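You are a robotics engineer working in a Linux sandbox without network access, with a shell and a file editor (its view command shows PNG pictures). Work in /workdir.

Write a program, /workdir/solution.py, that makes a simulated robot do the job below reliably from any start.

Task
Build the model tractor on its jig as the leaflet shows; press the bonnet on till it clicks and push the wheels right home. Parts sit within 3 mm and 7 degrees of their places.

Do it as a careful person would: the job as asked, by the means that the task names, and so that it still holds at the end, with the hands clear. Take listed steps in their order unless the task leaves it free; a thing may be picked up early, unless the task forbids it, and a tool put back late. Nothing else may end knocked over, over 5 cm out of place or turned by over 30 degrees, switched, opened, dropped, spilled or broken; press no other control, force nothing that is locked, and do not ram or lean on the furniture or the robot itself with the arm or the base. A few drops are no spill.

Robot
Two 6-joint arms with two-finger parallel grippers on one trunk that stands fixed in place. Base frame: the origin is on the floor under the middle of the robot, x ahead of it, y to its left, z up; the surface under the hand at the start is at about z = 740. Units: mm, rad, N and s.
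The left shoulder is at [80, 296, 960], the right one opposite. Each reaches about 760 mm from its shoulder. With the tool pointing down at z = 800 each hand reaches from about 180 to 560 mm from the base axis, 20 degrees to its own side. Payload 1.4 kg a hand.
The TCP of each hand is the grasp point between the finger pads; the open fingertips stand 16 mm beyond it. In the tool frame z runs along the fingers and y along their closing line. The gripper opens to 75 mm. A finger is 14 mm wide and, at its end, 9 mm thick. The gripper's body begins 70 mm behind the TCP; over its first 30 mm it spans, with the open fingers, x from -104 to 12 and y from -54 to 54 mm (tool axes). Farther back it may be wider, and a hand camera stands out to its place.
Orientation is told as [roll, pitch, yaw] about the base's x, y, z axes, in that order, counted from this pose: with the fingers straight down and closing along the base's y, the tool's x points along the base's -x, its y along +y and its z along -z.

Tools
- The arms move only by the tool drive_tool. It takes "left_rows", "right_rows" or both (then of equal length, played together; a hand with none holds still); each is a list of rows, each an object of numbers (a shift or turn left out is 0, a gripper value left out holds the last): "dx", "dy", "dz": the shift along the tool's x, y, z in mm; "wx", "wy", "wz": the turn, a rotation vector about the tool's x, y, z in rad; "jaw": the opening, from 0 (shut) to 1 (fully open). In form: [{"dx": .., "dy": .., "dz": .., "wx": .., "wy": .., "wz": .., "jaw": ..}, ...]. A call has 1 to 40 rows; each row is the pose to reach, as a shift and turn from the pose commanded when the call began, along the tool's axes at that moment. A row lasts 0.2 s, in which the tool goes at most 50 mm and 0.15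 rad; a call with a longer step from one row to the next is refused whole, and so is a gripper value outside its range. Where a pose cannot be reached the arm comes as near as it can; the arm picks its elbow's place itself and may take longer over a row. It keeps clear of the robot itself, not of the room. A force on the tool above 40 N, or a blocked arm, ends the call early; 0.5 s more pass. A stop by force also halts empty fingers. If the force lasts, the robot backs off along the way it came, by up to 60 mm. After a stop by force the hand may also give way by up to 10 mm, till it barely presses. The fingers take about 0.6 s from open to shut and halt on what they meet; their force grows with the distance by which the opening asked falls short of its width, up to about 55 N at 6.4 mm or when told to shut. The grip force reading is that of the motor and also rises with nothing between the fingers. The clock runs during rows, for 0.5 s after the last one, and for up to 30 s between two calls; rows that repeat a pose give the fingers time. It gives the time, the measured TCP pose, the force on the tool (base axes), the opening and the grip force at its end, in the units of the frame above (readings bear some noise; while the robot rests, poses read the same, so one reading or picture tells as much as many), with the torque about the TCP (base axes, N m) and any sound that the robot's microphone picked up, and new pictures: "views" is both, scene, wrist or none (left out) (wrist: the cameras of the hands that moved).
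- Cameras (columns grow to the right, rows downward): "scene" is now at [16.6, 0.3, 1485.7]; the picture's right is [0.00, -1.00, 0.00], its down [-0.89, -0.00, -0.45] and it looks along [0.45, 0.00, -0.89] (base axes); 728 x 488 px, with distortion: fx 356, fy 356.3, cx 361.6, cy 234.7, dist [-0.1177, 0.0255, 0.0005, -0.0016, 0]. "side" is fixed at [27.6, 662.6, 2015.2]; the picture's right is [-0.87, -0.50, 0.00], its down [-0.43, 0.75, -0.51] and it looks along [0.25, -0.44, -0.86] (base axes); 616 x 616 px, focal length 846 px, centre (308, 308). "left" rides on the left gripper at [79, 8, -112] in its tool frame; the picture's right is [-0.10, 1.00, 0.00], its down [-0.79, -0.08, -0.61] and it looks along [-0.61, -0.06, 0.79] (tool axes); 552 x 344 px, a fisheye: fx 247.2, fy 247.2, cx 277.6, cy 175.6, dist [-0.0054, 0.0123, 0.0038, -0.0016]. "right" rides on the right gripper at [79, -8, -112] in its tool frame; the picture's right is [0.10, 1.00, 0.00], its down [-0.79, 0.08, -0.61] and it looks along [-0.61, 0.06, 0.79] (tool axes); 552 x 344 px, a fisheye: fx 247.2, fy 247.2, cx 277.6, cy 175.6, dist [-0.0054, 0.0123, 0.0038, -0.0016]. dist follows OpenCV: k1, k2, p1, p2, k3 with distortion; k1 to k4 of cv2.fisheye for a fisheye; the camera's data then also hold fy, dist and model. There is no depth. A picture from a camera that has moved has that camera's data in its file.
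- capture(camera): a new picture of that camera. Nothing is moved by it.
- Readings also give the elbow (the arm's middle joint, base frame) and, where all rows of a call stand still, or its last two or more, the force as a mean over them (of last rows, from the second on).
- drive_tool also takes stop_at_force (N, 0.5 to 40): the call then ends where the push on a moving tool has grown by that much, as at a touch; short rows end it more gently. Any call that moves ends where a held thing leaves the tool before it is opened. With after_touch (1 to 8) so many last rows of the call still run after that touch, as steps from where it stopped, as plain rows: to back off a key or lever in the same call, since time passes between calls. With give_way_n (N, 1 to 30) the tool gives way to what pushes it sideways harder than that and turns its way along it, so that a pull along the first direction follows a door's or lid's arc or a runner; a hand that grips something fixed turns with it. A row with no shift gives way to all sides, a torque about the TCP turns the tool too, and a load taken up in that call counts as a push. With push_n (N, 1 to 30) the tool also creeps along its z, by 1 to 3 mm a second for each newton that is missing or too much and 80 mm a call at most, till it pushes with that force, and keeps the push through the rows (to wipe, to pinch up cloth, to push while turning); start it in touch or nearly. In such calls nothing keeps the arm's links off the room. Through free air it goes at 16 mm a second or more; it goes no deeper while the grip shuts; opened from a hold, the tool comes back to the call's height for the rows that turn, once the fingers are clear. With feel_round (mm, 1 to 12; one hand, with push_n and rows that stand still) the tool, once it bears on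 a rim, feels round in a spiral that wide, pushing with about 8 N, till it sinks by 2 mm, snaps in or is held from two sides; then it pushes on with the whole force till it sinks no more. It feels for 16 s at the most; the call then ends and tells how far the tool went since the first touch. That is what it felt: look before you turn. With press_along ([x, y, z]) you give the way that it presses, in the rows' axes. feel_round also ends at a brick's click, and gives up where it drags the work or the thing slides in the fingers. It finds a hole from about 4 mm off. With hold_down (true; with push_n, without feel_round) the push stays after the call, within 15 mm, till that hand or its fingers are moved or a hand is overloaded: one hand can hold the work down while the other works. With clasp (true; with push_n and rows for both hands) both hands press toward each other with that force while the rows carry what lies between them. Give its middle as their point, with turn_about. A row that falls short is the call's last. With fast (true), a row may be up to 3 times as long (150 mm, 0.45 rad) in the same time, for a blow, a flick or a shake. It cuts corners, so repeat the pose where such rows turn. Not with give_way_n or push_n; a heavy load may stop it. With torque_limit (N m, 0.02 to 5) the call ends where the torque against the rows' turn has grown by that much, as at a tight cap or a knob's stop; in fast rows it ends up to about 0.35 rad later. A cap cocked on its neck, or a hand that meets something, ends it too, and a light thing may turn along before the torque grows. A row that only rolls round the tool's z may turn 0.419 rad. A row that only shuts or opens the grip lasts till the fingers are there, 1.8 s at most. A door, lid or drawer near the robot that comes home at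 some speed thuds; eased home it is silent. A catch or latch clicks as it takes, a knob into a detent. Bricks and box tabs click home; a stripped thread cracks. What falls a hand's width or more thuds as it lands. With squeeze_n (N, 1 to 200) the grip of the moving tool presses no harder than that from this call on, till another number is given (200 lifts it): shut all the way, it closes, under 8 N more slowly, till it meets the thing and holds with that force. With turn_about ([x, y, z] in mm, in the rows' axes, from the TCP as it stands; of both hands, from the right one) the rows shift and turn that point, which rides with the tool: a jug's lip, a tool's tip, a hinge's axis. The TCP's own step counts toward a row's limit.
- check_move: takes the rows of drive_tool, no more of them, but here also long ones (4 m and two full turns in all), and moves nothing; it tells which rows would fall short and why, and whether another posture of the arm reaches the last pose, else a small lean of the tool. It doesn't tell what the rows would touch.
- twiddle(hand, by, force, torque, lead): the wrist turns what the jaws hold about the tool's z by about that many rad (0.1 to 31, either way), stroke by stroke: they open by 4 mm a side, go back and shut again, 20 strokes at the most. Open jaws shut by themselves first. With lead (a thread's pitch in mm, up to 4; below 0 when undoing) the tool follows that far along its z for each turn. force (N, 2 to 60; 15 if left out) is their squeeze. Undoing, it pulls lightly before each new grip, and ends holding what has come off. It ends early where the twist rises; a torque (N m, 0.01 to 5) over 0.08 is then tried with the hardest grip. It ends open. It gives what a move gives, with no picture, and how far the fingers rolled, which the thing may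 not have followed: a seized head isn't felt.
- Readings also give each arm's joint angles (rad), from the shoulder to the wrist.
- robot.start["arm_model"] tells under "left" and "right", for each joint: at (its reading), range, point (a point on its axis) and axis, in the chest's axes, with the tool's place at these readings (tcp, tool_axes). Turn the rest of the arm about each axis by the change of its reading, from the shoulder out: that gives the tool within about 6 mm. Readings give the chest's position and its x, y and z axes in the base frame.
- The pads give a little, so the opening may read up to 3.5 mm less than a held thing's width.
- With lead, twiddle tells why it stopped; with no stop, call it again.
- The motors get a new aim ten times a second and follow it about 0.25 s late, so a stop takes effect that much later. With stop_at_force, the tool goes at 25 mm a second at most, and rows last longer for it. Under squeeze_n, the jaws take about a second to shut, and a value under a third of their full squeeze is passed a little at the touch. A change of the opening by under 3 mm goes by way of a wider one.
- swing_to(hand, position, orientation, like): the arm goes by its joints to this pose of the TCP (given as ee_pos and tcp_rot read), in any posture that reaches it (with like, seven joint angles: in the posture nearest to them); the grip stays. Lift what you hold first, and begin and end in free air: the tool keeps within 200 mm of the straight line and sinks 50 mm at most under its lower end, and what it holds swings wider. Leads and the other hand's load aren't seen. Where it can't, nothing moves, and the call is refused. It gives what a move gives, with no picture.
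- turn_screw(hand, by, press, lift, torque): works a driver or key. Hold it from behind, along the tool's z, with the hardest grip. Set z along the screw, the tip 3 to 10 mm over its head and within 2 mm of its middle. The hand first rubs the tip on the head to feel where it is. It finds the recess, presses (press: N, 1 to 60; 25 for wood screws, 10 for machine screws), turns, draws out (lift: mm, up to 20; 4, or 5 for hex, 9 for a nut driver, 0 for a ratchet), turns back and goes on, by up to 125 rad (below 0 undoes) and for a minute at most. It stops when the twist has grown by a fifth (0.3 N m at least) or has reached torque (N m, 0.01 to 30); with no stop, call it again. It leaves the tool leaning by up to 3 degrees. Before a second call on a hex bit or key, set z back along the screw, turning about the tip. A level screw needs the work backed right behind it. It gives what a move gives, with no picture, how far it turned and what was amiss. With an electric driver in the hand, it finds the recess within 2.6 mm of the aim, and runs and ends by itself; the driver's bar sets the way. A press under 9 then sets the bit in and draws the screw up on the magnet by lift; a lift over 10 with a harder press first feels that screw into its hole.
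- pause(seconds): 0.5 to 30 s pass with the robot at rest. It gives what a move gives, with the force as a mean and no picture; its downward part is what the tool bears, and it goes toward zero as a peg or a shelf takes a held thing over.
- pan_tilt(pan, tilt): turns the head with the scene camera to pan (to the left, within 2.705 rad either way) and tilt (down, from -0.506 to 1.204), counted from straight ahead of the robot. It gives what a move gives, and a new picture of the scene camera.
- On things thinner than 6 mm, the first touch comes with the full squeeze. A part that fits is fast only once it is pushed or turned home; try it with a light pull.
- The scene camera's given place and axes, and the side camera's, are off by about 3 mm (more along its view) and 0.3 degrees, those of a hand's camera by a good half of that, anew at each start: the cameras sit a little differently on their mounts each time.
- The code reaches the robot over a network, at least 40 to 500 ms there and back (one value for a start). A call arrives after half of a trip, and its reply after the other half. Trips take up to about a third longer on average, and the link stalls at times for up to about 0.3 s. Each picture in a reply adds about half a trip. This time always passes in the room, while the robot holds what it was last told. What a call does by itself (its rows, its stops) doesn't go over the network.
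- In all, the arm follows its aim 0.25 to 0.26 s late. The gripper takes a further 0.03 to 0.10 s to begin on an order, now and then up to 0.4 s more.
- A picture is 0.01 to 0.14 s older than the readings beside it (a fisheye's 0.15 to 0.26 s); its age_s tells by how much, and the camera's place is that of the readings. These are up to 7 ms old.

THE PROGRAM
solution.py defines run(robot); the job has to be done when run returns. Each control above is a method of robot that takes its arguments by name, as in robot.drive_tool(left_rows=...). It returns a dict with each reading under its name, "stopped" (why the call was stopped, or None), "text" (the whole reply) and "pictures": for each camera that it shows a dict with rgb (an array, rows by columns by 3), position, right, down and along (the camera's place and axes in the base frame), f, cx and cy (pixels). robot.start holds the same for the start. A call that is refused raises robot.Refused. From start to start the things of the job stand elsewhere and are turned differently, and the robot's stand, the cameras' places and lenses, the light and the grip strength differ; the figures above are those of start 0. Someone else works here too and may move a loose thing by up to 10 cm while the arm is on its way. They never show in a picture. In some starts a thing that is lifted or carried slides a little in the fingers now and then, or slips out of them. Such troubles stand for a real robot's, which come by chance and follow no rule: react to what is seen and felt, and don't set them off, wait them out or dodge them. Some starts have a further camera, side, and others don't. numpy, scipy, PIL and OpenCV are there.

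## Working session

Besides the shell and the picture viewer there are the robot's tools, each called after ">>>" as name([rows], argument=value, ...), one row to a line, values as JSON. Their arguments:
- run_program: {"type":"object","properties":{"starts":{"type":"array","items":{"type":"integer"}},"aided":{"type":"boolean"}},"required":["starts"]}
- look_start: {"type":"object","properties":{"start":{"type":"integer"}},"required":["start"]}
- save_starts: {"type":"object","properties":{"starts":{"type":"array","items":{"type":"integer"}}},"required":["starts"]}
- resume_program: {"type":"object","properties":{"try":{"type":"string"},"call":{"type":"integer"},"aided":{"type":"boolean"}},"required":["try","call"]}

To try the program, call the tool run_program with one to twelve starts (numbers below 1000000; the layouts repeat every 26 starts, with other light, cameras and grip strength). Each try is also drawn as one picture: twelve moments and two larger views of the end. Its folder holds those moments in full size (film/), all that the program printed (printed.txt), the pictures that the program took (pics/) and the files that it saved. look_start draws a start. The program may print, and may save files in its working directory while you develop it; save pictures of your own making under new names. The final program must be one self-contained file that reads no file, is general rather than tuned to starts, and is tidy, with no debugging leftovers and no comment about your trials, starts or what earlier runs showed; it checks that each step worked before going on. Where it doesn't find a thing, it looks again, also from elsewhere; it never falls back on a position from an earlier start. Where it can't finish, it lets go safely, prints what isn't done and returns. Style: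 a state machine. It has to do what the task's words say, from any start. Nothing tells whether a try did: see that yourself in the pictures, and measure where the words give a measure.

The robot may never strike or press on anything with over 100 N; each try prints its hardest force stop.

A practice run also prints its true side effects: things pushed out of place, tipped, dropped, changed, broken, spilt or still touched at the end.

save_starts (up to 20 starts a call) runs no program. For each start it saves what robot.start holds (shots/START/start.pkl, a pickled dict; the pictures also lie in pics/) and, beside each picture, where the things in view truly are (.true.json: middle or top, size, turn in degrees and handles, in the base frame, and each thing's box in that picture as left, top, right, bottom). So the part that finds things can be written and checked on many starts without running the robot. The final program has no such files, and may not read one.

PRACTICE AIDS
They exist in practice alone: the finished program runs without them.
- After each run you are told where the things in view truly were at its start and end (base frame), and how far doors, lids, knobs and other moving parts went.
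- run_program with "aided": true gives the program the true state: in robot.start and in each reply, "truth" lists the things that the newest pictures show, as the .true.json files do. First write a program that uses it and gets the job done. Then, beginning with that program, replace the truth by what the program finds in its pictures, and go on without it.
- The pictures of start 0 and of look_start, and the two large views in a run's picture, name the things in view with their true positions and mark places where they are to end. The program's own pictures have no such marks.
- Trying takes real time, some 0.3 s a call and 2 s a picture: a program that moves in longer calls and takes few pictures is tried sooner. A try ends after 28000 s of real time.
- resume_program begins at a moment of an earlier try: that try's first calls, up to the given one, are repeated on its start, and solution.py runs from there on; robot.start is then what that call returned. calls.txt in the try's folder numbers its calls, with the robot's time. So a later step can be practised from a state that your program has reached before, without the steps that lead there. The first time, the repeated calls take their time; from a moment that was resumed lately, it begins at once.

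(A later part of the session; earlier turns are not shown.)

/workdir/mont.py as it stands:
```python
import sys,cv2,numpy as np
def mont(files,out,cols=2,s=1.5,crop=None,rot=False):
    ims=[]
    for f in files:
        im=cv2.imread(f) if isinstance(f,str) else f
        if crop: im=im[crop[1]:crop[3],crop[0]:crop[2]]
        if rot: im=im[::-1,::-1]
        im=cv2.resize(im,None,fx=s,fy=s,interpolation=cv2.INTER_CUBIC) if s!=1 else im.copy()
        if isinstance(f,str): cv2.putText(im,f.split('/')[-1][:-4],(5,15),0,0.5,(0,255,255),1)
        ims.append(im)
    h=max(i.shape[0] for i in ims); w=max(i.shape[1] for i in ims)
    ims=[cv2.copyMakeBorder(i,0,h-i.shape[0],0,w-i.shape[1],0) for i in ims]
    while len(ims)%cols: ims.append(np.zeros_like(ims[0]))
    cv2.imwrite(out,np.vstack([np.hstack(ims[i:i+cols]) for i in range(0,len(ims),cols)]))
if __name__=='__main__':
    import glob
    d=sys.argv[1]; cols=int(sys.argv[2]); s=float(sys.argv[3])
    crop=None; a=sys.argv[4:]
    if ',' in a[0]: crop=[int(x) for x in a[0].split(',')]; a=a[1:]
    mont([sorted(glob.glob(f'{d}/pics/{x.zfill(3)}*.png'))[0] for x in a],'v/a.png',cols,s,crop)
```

View /workdir/v/a.png

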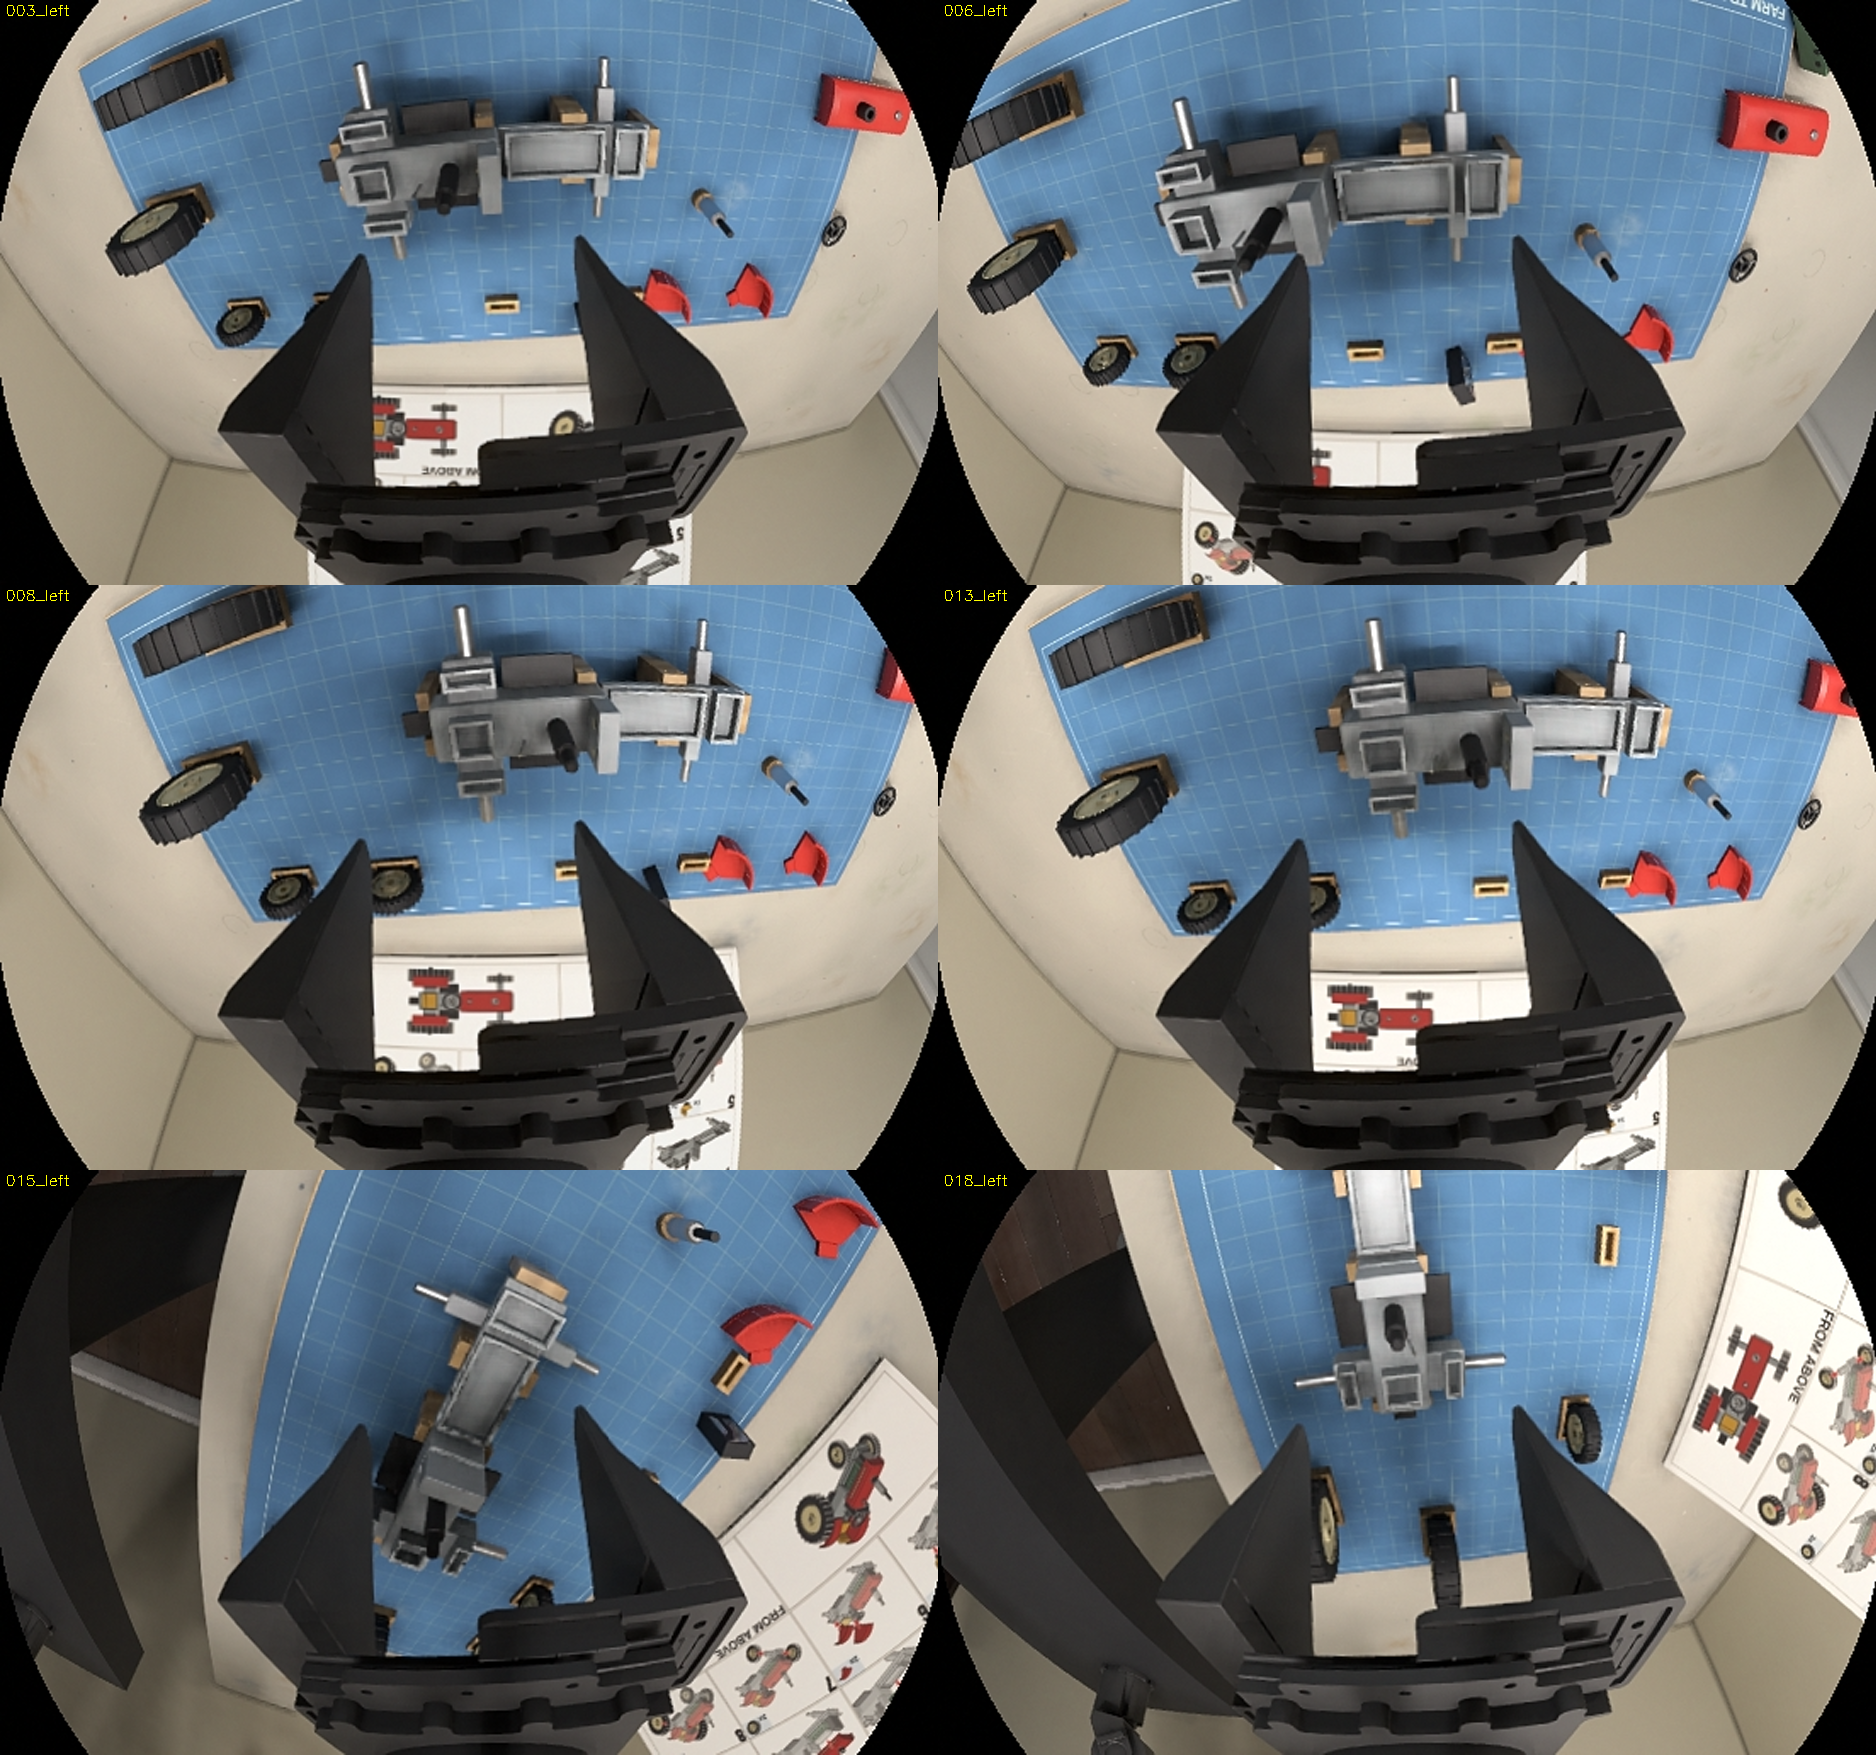

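```bash
cd /workdir; python3 mont.py runs/003_start0 2 1.7 22 28 30 33 35 39; grep -n "left \[400" -A1 runs/003_start0/printed.txt | head; cat runs/003_start0/pics/030_left.json
```

```text
53:left [400, 0, 900] [0, 35, 0] [433.5, -0.1, 899.2] [-1.7 -3.1 -1.4] [1.7, -0.6, 1.7] None 10.3 0.89
54-  cap 1.61 
55:left [400, 100, 870] [0, 35, 0] [432.0, 10.9, 892.5] [-0.7 -1.  -0.4] [1.3, -0.7, 0.4] None 12.1 1.34
56-  cap 2.03 
{"position": [405.7, 355.7, 898.6], "right": [0.0976, 0.9952, -0.0116], "down": [0.8016, -0.0717, 0.5935], "along": [0.5899, -0.0672, -0.8047], "f": 247.2, "cx": 277.6, "cy": 175.6, "fy": 247.2, "dist": [-0.0054, 0.0123, 0.0038, -0.0016], "model": "fisheye", "age_s": 0.198}
```

View /workdir/v/a.png

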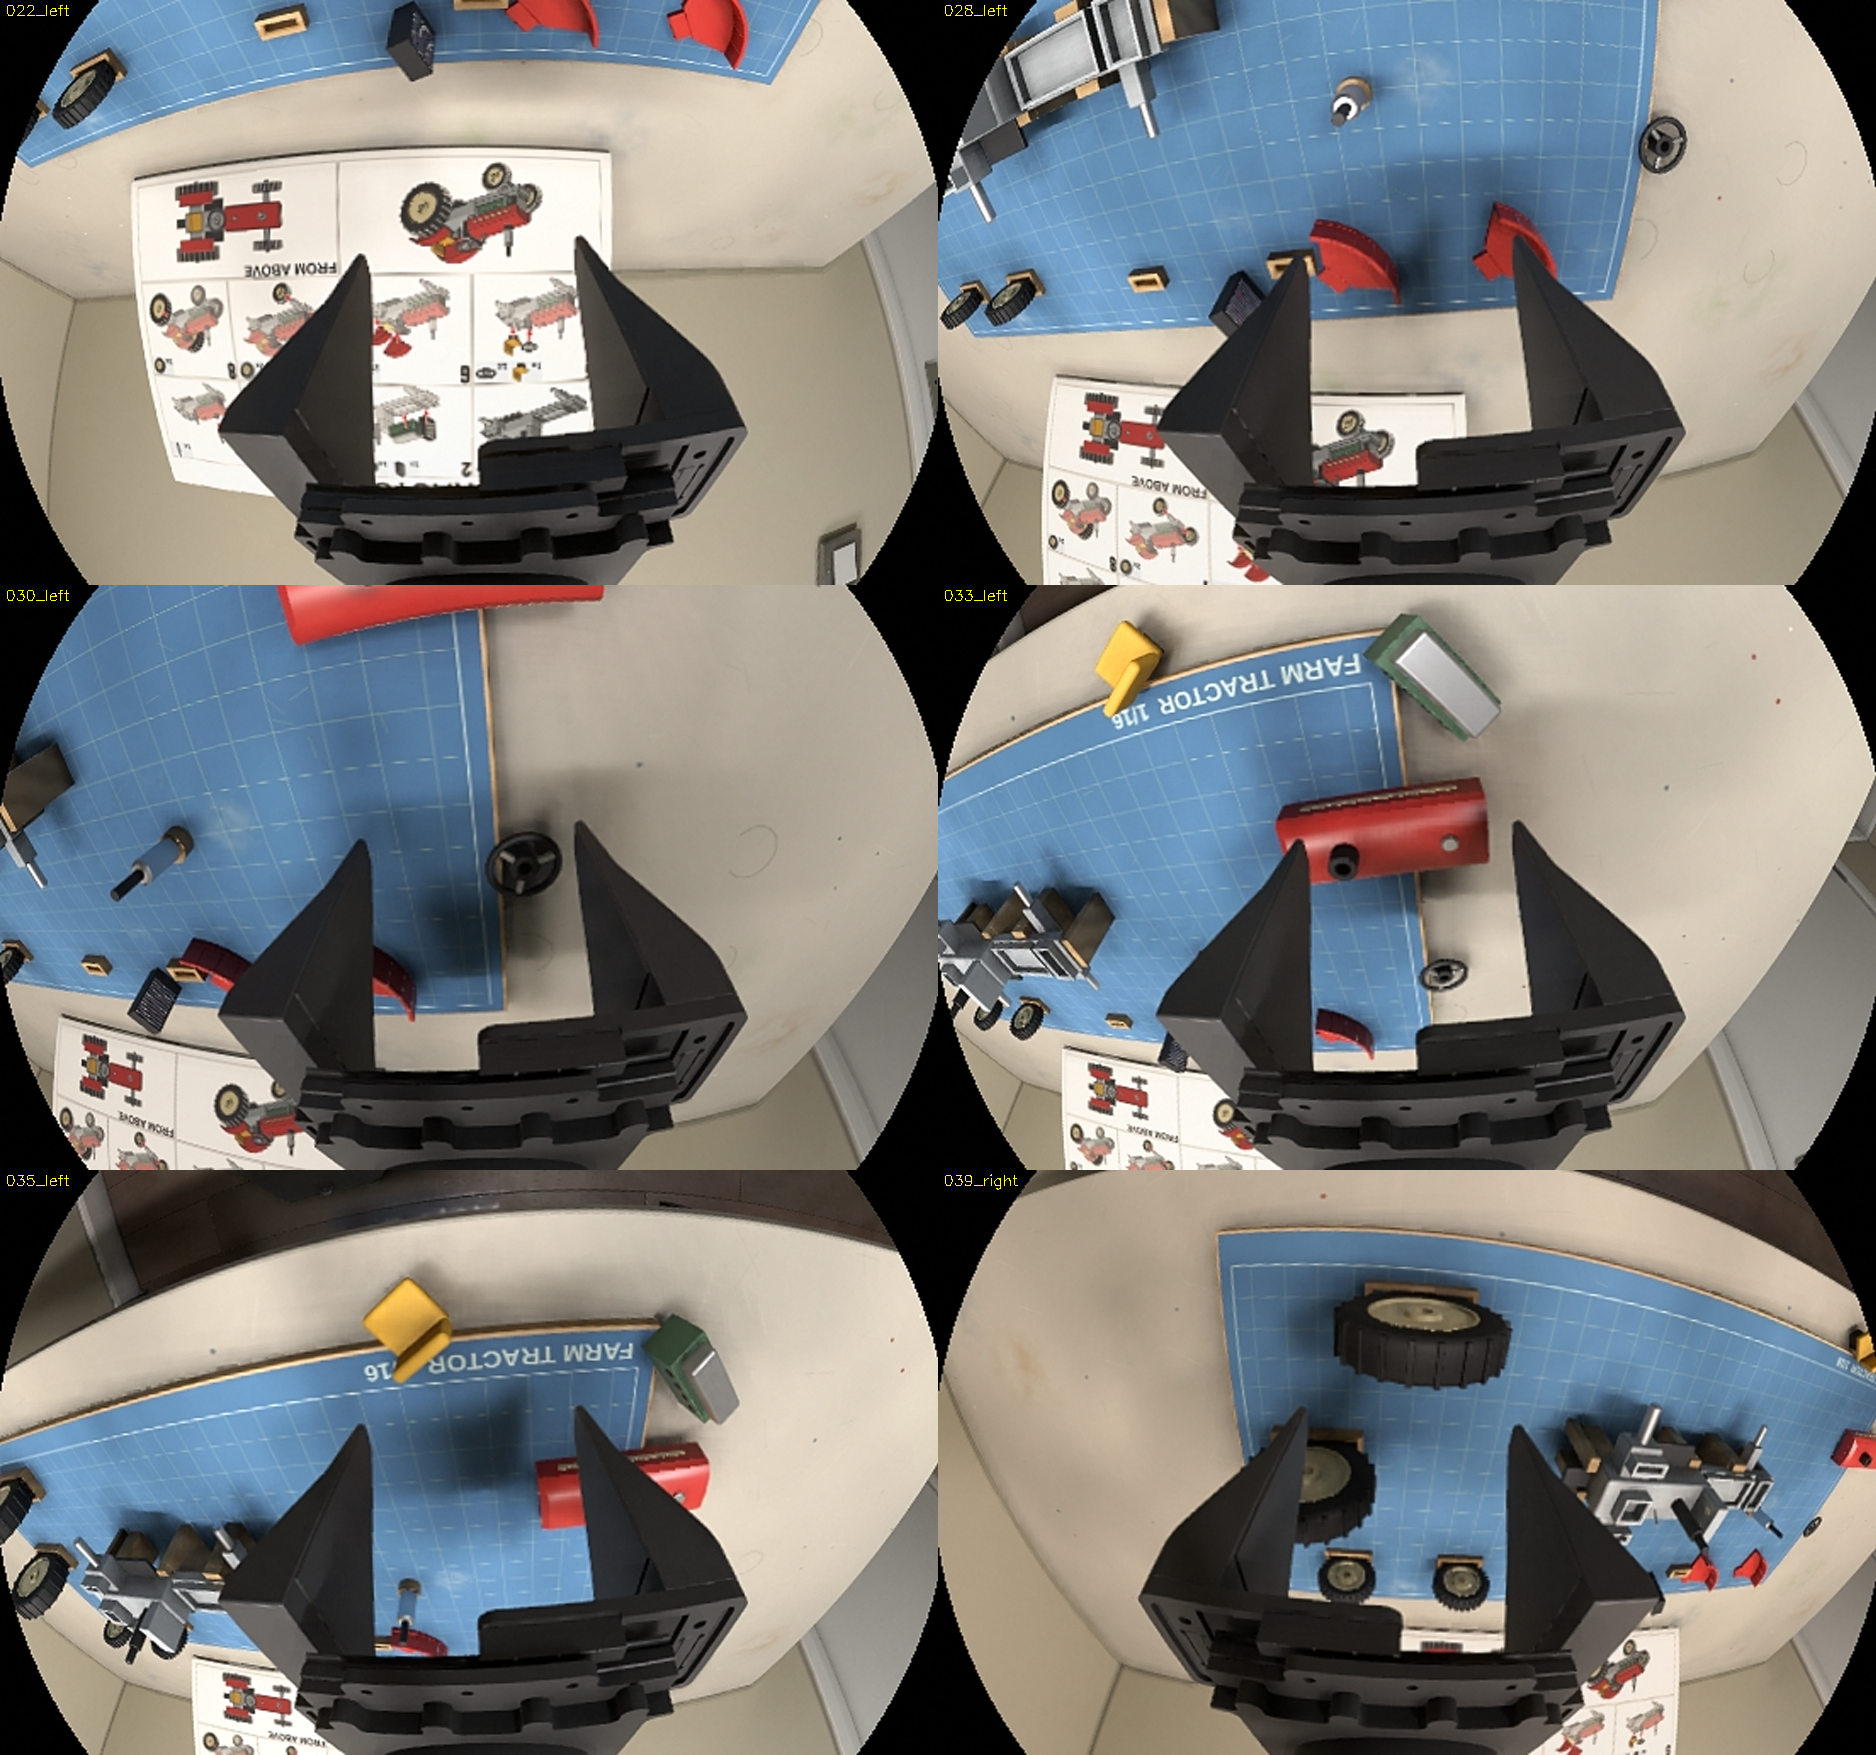

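```bash
mkdir -p /workdir/src /workdir/dev; cd /workdir; cat > src/10_geometry.py <<'E'
# ----------------------------------------------------------------------------------------------
# Poses (4 x 4 matrices, mm) and cameras
# ----------------------------------------------------------------------------------------------
EX, EY, EZ = np.eye(3)
TOOL_DOWN = np.diag([-1.0, 1.0, -1.0])
deg = np.radians


def unit(v):
    v = np.asarray(v, float)
    return v / (np.linalg.norm(v, axis=-1, keepdims=True) + 1e-12)


def norm(v):
    return float(np.linalg.norm(v))


def turn(w):
    """Rotation matrix of a rotation vector."""
    return cv2.Rodrigues(np.asarray(w, float).reshape(3, 1))[0]


def turn_of(R):
    return Rotation.from_matrix(R[:3, :3]).as_rotvec()


def pose(p=(0, 0, 0), R=None):
    T = np.eye(4)
    T[:3, 3] = p
    if R is not None:
        T[:3, :3] = R
    return T


def spin(axis, degrees, p=(0, 0, 0)):
    return pose(p, turn(unit(axis) * deg(degrees)))


def inv(T):
    return pose(-T[:3, :3].T @ T[:3, 3], T[:3, :3].T)


def apply(T, pts):
    return np.asarray(pts, float) @ T[:3, :3].T + T[:3, 3]


def nudged(T, d):
    """T shifted by d[:3] and turned by d[3:] about its own origin, both in the outer axes."""
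    return pose(T[:3, 3] + d[:3], turn(d[3:]) @ T[:3, :3])


def shifted(T, d):
    return pose(T[:3, 3] + d, T[:3, :3])


def gap(A, B):
    """The nudge that takes A to B."""
    return np.r_[B[:3, 3] - A[:3, 3], turn_of(B[:3, :3] @ A[:3, :3].T)]


def apart(A, B):
    """Distance (mm) and angle (degrees) between two poses."""
    d = gap(A, B)
    return norm(d[:3]), np.degrees(norm(d[3:]))


class Lens:
    """Maps between camera axes (right, down, along) and pixels."""

    def __init__(self, picture):
        self.f = np.array([picture['f'], picture.get('fy', picture['f'])], float)
        self.c = np.array([picture['cx'], picture['cy']], float) + PIXEL_ORIGIN
        self.fisheye = picture.get('model') == 'fisheye'
        self.k = np.r_[np.asarray(picture.get('dist', []), float), np.zeros(5)][:5]
        self.height, self.width = picture['rgb'].shape[:2]

    def _bend(self, a):
        k, s = self.k, a * a
        return a * (1 + s * (k[0] + s * (k[1] + s * (k[2] + s * k[3]))))

    def _distort(self, xy):
        k, x, y = self.k, xy[..., 0], xy[..., 1]
        s = np.minimum(x * x + y * y, 3.0)
        g = 1 + s * (k[0] + s * (k[1] + s * k[4]))
        return np.stack([x * g + 2 * k[2] * x * y + k[3] * (s + 2 * x * x),
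                         y * g + k[2] * (s + 2 * y * y) + 2 * k[3] * x * y], -1)

    def project(self, p):
        if self.fisheye:
            r = np.hypot(p[..., 0], p[..., 1]) + 1e-9
            a = np.arctan2(r, p[..., 2])
            bent = self._bend(np.minimum(a, 1.3)) + np.maximum(a - 1.3, 0)
            xy = p[..., :2] * (bent / r)[..., None]
        else:
            xy = self._distort(p[..., :2] / np.maximum(p[..., 2:], 1e-3))
        return xy * self.f + self.c

    def rays(self, uv):
        d = (np.asarray(uv, float) - self.c) / self.f
        if self.fisheye:
            r = np.hypot(d[..., 0], d[..., 1]) + 1e-12
            a = r.copy()
            for _ in range(6):
                a += r - self._bend(a)
            return np.concatenate([d * (np.sin(a) / r)[..., None], np.cos(a)[..., None]], -1)
        xy = d.copy()
        for _ in range(15):
            xy += d - self._distort(xy)
        return unit(np.concatenate([xy, np.ones_like(xy[..., :1])], -1))
E
cat > src/00_head.py <<'E'
"""Builds the model tractor on its jig, in the order of the leaflet."""
import numpy as np
import cv2
from scipy.spatial.transform import Rotation

PIXEL_ORIGIN = -0.5
E
cat > dev/lib.py <<'E'
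import glob, json, pickle, os, sys, time
_src = ''.join(open(f).read() + '\n\n' for f in sorted(glob.glob('/workdir/src/*.py')))
open('/tmp/_all.py','w').write(_src)
exec(compile(_src, '/tmp/_all.py', 'exec'))
sys.path.insert(0,'/workdir')
from mont import mont
np.set_printoptions(precision=2, suppress=True, linewidth=170)
def loadpic(f):
    f=f[:-4] if f.endswith('.png') else f
    d=json.load(open(f+'.json')); d['rgb']=cv2.imread(f+'.png')[:,:,::-1].copy()
    for k in ('position','right','down','along'): d[k]=np.array(d[k])
    return d
def campose(d):
    R=np.stack([d['right'],d['down'],d['along']],1); u,s,vt=np.linalg.svd(R)
    return pose(d['position'],u@vt)
def save(f,rgb): cv2.imwrite(f,np.clip(rgb,0,255).astype(np.uint8)[:,:,::-1] if rgb.ndim==3 else np.clip(rgb,0,255).astype(np.uint8))
E
cat > dev/t1.py <<'E'
from lib import *
from scipy.optimize import least_squares
def rect(d,T,s=2.5):
    L=Lens(d)
    xs=np.arange(-140,210,1/s); ys=np.arange(325,-325,-1/s)
    Y,X=np.meshgrid(ys,xs[::-1]); P=np.stack([X,Y,0*X],-1)
    uv=L.project(apply(inv(T),P)).astype(np.float32)
    return cv2.remap(d['rgb'],uv[...,0],uv[...,1],cv2.INTER_CUBIC)
B=pose((420,50,750))
d=loadpic('/workdir/runs/003_start0/pics/000_side'); a=rect(d,inv(B)@campose(d))
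d=loadpic('/workdir/runs/003_start0/pics/003_left'); b=rect(d,inv(B)@campose(d))
save('/workdir/v/a.png',np.vstack([a,b]))
E
cd dev; python3 t1.py
```

```text
(no output)
```

View /workdir/v/a.png

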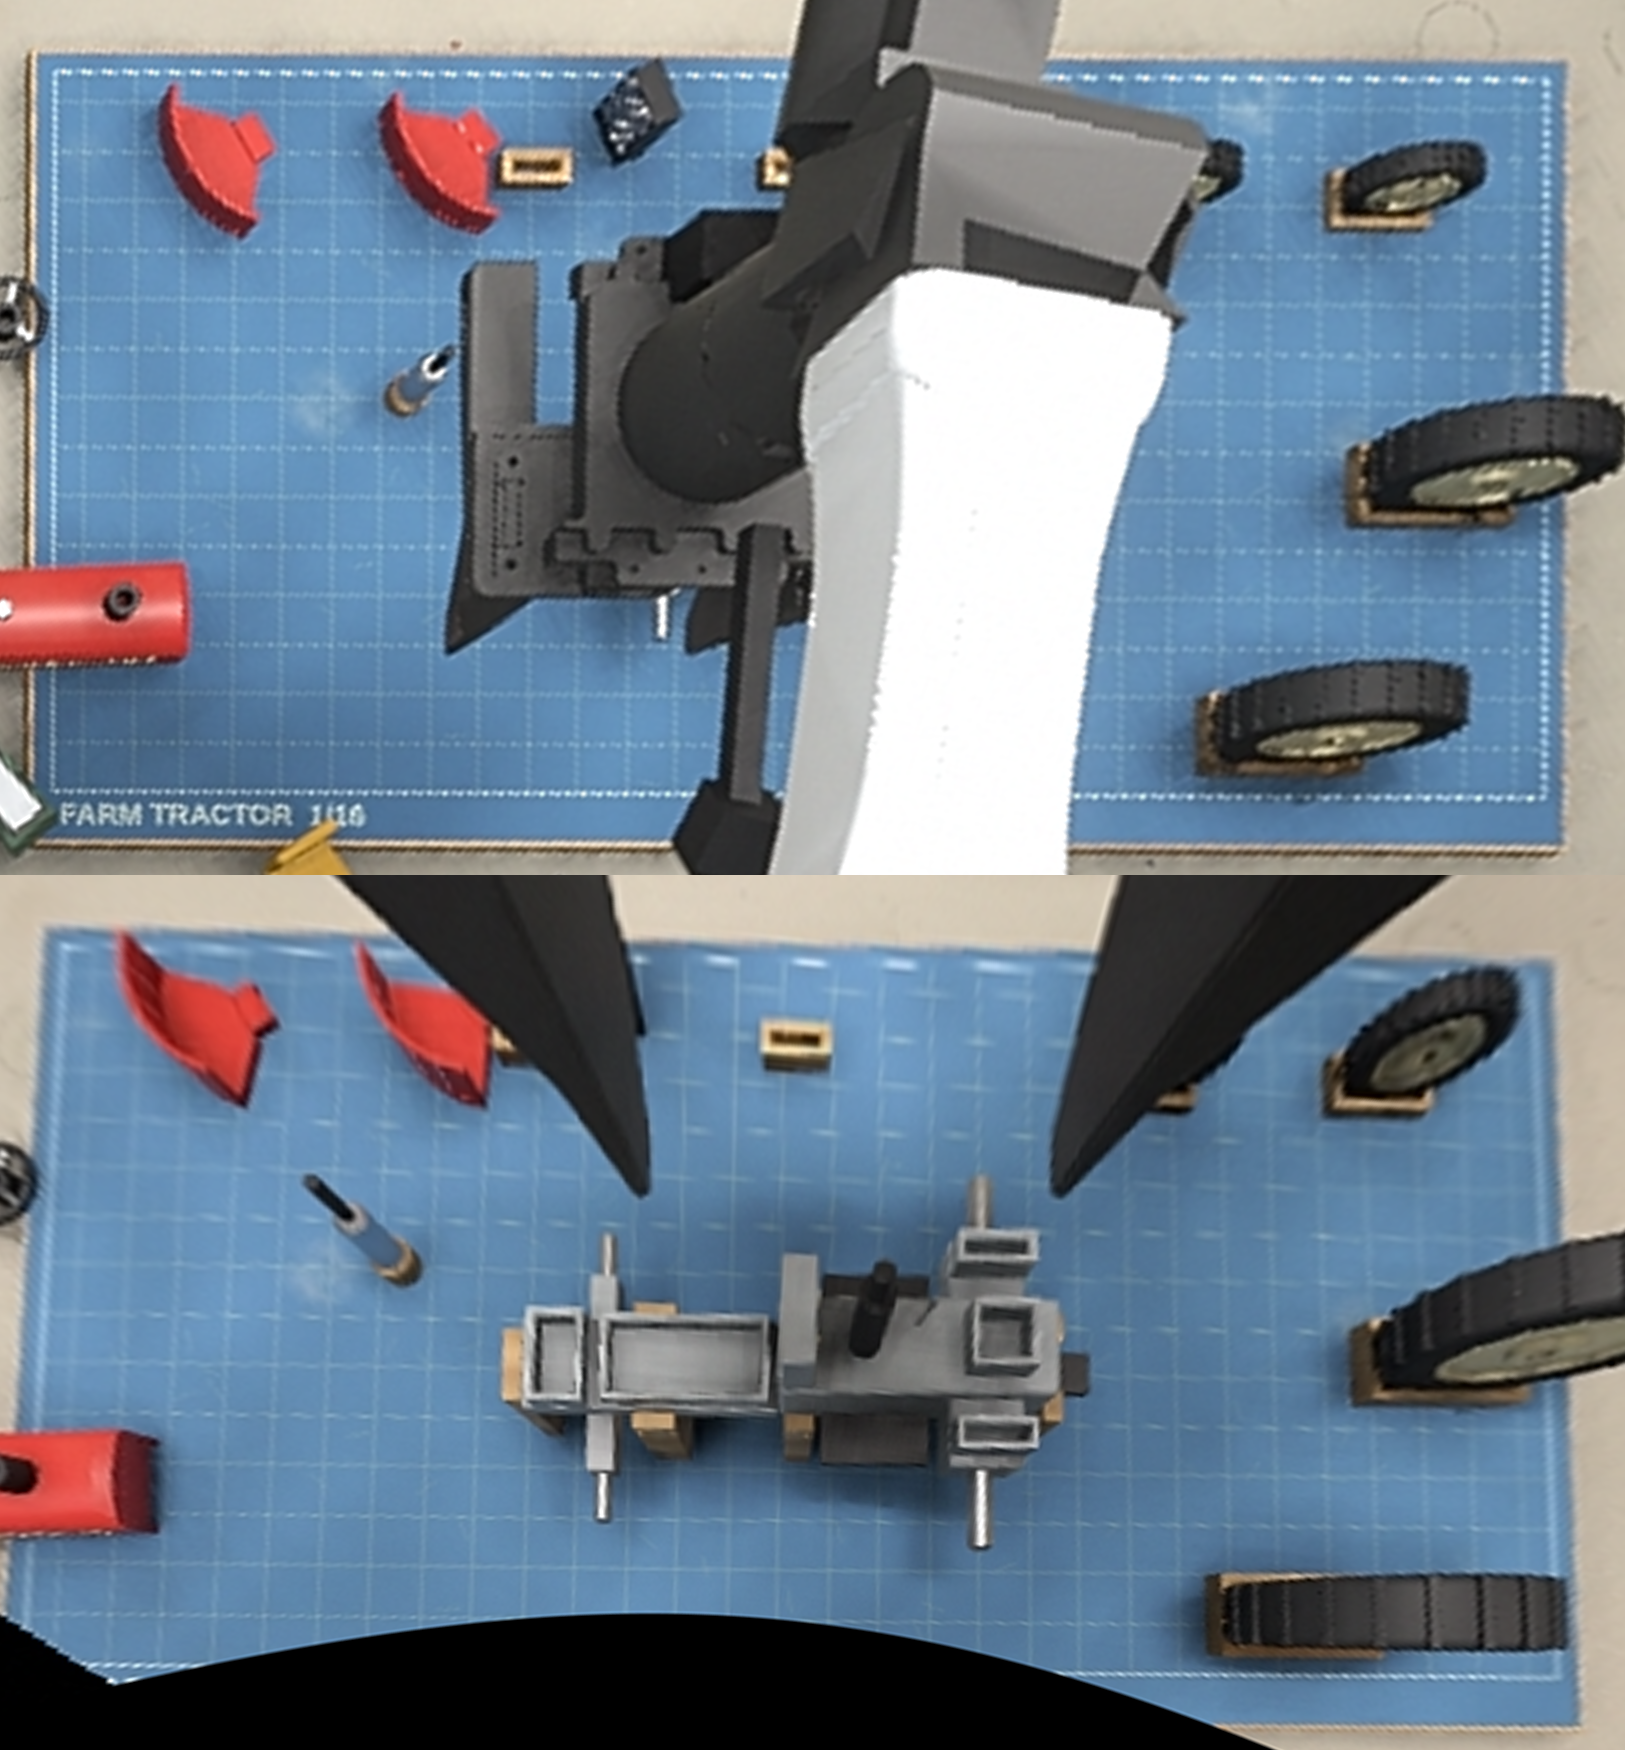

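```bash
cd /workdir/dev; cat >> lib.py <<'E'
def truths(s):
    th={}
    for f in glob.glob(f'/workdir/shots/{s}/pics/*.true.json'):
        for t in json.load(open(f))['things']: th[(t['name'],tuple(t['centre']))]=t
    return list(th.values())
def board_true(s):
    ex=[t for t in truths(s%26) if t['name']=='exhaust stack'][0]['centre']
    return pose((ex[0]-55,ex[1]-160,750))
E
cat > t2.py <<'E'
from lib import *
s=2
xs=np.arange(-140,210,1/s); ys=np.arange(-325,325,1/s)
Y,X=np.meshgrid(ys,xs); P=np.stack([X,Y,0*X],-1)
ims=[]
for k in range(40):
    d=loadpic(f'/workdir/shots/{k}/pics/000_side'); T=inv(board_true(k))@campose(d)
    uv=Lens(d).project(apply(inv(T),P)).astype(np.float32)
    ims.append(cv2.remap(d['rgb'],uv[...,0],uv[...,1],cv2.INTER_CUBIC).astype(np.float32))
def feat(im):
    b=np.clip((im[...,2]-im[...,0])/(im.sum(-1)+1)*5,0,0.8)
    return cv2.GaussianBlur(b,(0,0),1.5)
def ridge(im):
    g=im[...,0]; m=(feat(im)>0.5); m=cv2.erode(cv2.morphologyEx(m.astype(np.uint8),cv2.MORPH_CLOSE,np.ones((9,9))),np.ones((5,5)))
    return np.clip(cv2.GaussianBlur(g,(0,0),1.5)-cv2.GaussianBlur(g,(0,0),5),-8,15)*m
ref=np.median([feat(i) for i in ims],0).astype(np.float32)
Hs=[np.eye(3,dtype=np.float32) for _ in ims]
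for it in range(3):
    out=[]
    for k,im in enumerate(ims):
        try:
            if it==0:
                A=np.eye(2,3,dtype=np.float32); m=cv2.dilate((feat(im)>0.4).astype(np.uint8),np.ones((15,15)))
                cc,A=cv2.findTransformECC(ref,feat(im),A,cv2.MOTION_EUCLIDEAN,(3,30,1e-5),m,9); Hs[k][:2]=A
            else: cc,Hs[k]=cv2.findTransformECC(ref,ridge(im),Hs[k],cv2.MOTION_HOMOGRAPHY,(3,30,1e-5),None,5)
        except Exception as e: print(k,'fail')
        out.append(cv2.warpPerspective(im,Hs[k],im.shape[1::-1],flags=cv2.INTER_CUBIC|cv2.WARP_INVERSE_MAP))
    med=np.median(out,0).astype(np.float32); ref=ridge(med)
c=np.array([[30,30],[1270,30],[1270,670],[30,670]],np.float32)
cs=np.array([cv2.perspectiveTransform(c[None],H)[0] for H in Hs]); print(np.median(cs,0)-c, cs.std(0), ((cs[:,1,0]-cs[:,0,0])/1240).mean(),((cs[:,1,0]-cs[:,0,0])/1240).std())
H=cv2.getPerspectiveTransform(cs.mean(0),c)
med=cv2.warpPerspective(med,H,med.shape[1::-1],flags=cv2.INTER_CUBIC|cv2.WARP_INVERSE_MAP)
save('/workdir/v/a.png',med[::-1,::-1])
from scipy.signal import find_peaks
for nm,prof,co in (('y',np.median(med[100:600,:,0],0),ys),('x',np.median(med[:,100:1200,0],1),xs)):
    p=cv2.GaussianBlur(prof[None],(0,0),1)[0]; pk,_=find_peaks(p,prominence=3)
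    o=np.array([co[i]+0.5*(p[i-1]-p[i+1])/(p[i-1]-2*p[i]+p[i+1])/s for i in pk]); print(nm,o, p[pk].round()); print(np.diff(o))
for nm,prof,co in (('y',np.median((med[...,2]-med[...,0])[100:600],0),ys),('x',np.median((med[...,2]-med[...,0])[:,100:1200],1),xs)):
    print(nm,[(float(a),int(b)) for a,b in zip(co[22:44:2],prof[22:44:2])],[(float(a),int(b)) for a,b in zip(co[-44:-22:2],prof[-44:-22:2])])
E
python3 t2.py
```

```text
22 fail
23 fail
18 fail
23 fail
[[-4.13 -0.82]
 [ 0.15 -0.28]
 [ 0.48 -0.42]
 [-0.24 -1.16]] [[ 21.8   53.77]
 [ 67.63  35.38]
 [ 86.87  78.39]
 [109.48  56.16]] 0.9983845 0.050362706
y [-310.49 -299.26 -280.71 -185.68 -167.27 -147.14 -127.85 -118.65 -105.22  -90.29  -69.93  -47.87  -28.56   -9.42   10.68   29.61   49.57   68.17   88.09  107.13  127.4
  146.52  166.73  185.68  205.8   224.74  244.92  264.01  284.07  296.03  304.79  315.39] [164. 100.  87.  91.  92.  91.  94.  93.  93.  93.  94.  96. 100. 100.  99. 100. 101.  99. 101. 103. 105. 105. 104. 107. 104. 103.  97.  96.  96. 131. 177. 150.]
[11.22 18.56 95.03 18.41 20.12 19.29  9.2  13.44 14.92 20.36 22.06 19.31 19.14 20.1  18.93 19.96 18.6  19.91 19.04 20.27 19.12 20.21 18.95 20.12 18.93 20.18 19.09 20.06
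 11.95  8.77 10.6 ]
x [-132.39 -122.45 -101.03  -81.38  -61.59  -42.59  -22.06   -3.64   15.55   34.64   54.15   72.76   92.06  110.49  129.73  140.55  148.35  167.38  179.24  187.15  199.69] [160. 159. 111.  94.  94.  93.  98.  99.  88.  95. 100. 102. 102. 103. 102.  98. 101. 105. 140. 184. 192.]
[ 9.95 21.42 19.65 19.79 19.   20.53 18.42 19.18 19.09 19.51 18.61 19.3  18.43 19.24 10.82  7.8  19.02 11.86  7.91 12.54]
y [(-314.0, -24), (-313.0, -23), (-312.0, -23), (-311.0, -23), (-310.0, -22), (-309.0, -22), (-308.0, -22), (-307.0, -22), (-306.0, -21), (-305.0, -20), (-304.0, -14)] [(303.0, 23), (304.0, -7), (305.0, -32), (306.0, -43), (307.0, -45), (308.0, -33), (309.0, -18), (310.0, -15), (311.0, -17), (312.0, -18), (313.0, -16)]
x [(-129.0, -19), (-128.0, -19), (-127.0, -19), (-126.0, -19), (-125.0, -20), (-124.0, -22), (-123.0, -22), (-122.0, -19), (-121.0, -12), (-120.0, 5), (-119.0, 28)] [(188.0, -38), (189.0, -36), (190.0, -29), (191.0, -22), (192.0, -21), (193.0, -21), (194.0, -21), (195.0, -22), (196.0, -24), (197.0, -24), (198.0, -24)]
```

View /workdir/v/a.png

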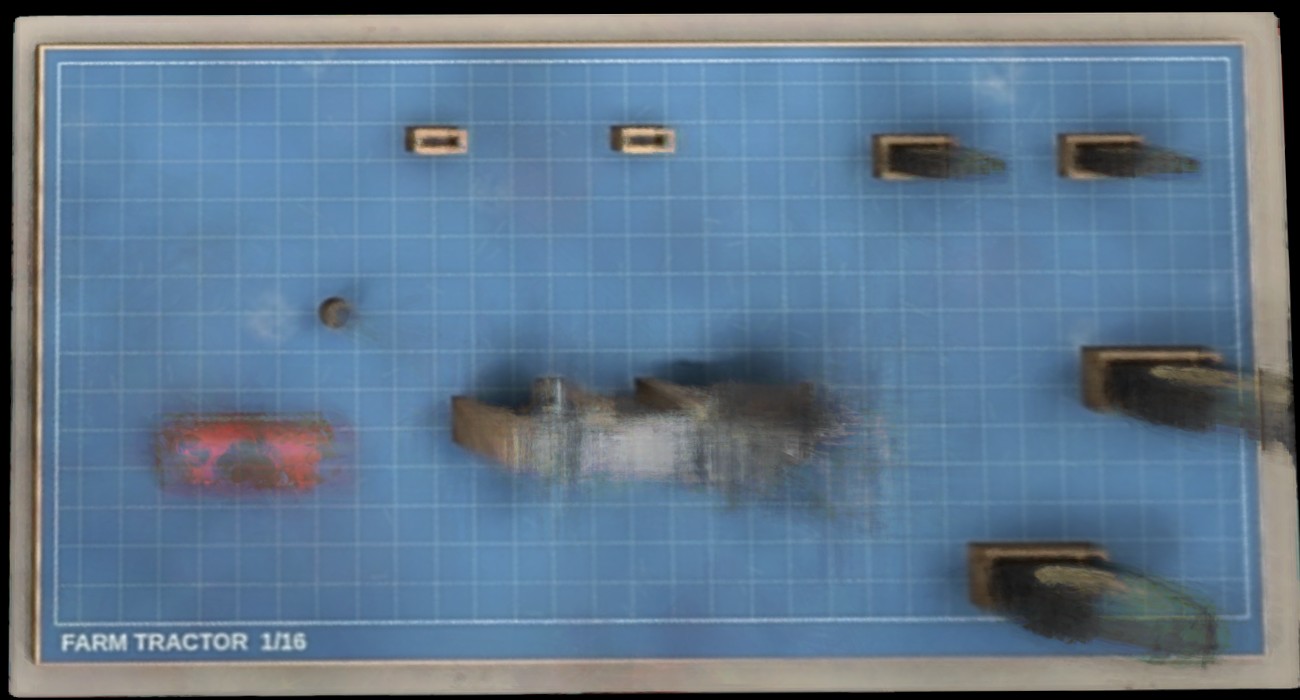

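```bash
cd /workdir/dev; sed -i 's/H=cv2.getPerspectiveTransform(cs.mean(0),c)/good=np.abs(cs-c).max((1,2))<40; print(good.sum(),cs[good].std(0),(cs[good,1,0]-cs[good,0,0]).std()); H=cv2.getPerspectiveTransform(c,cs[good].mean(0)); H=np.linalg.inv(H); med=np.median(np.array(out)[good],0)/' t2.py; python3 t2.py
```

```text
22 fail
23 fail
18 fail
23 fail
[[-4.13 -0.82]
 [ 0.15 -0.28]
 [ 0.48 -0.42]
 [-0.24 -1.16]] [[ 21.8   53.77]
 [ 67.63  35.38]
 [ 86.87  78.39]
 [109.48  56.16]] 0.9983845 0.050362706
37 [[9.47 5.46]
 [5.77 3.87]
 [5.28 3.69]
 [8.8  5.2 ]] 4.9286404
y [-317.97 -298.02 -286.02 -265.83 -246.51 -226.05 -206.88 -186.49 -167.25 -146.82 -127.6  -119.06 -107.23  -87.98  -67.54  -48.19  -28.02   -8.85   11.6    30.85   51.29
   70.47   90.93  110.15  130.55  149.77  170.17  189.38  209.81  228.99  249.39  268.66  289.02  301.04  309.9   320.58] [167. 117.  92.  89.  85.  89.  93.  95.  94.  94.  98.  93.  98.  98.  98.  98. 103. 102. 101. 102. 104. 102. 103. 104. 106. 106. 105. 108. 105. 106.  99.  97.  96.
 133. 189. 154.]
[19.94 12.01 20.19 19.32 20.47 19.17 20.39 19.24 20.43 19.22  8.54 11.83 19.26 20.43 19.35 20.17 19.17 20.45 19.25 20.43 19.19 20.46 19.21 20.41 19.22 20.4  19.21 20.43
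 19.19 20.4  19.27 20.36 12.03  8.86 10.68]
x [-136.04 -124.05 -109.07 -103.29  -83.79  -63.76  -44.36  -24.3    -5.04   15.     21.7    34.5    54.5    73.9    93.93  113.39  133.4   152.72  172.84  184.84  193.35
  206.95] [164. 167.  85. 126.  96.  97.  97. 101. 102.  92.  87.  98. 103. 106. 105. 107. 105. 105. 108. 153. 197. 195.]
[11.99 14.98  5.77 19.51 20.02 19.41 20.05 19.26 20.04  6.69 12.81 20.   19.4  20.04 19.45 20.01 19.32 20.12 12.    8.51 13.6 ]
y [(-314.0, -24), (-313.0, -24), (-312.0, -23), (-311.0, -22), (-310.0, -20), (-309.0, -17), (-308.0, -11), (-307.0, -7), (-306.0, 6), (-305.0, 20), (-304.0, 37)] [(303.0, 64), (304.0, 67), (305.0, 66), (306.0, 62), (307.0, 48), (308.0, 22), (309.0, -8), (310.0, -33), (311.0, -46), (312.0, -48), (313.0, -38)]
x [(-129.0, -21), (-128.0, -22), (-127.0, -23), (-126.0, -24), (-125.0, -25), (-124.0, -21), (-123.0, -4), (-122.0, 21), (-121.0, 42), (-120.0, 58), (-119.0, 65)] [(188.0, 76), (189.0, 75), (190.0, 66), (191.0, 43), (192.0, 11), (193.0, -21), (194.0, -39), (195.0, -46), (196.0, -34), (197.0, -24), (198.0, -23)]
```

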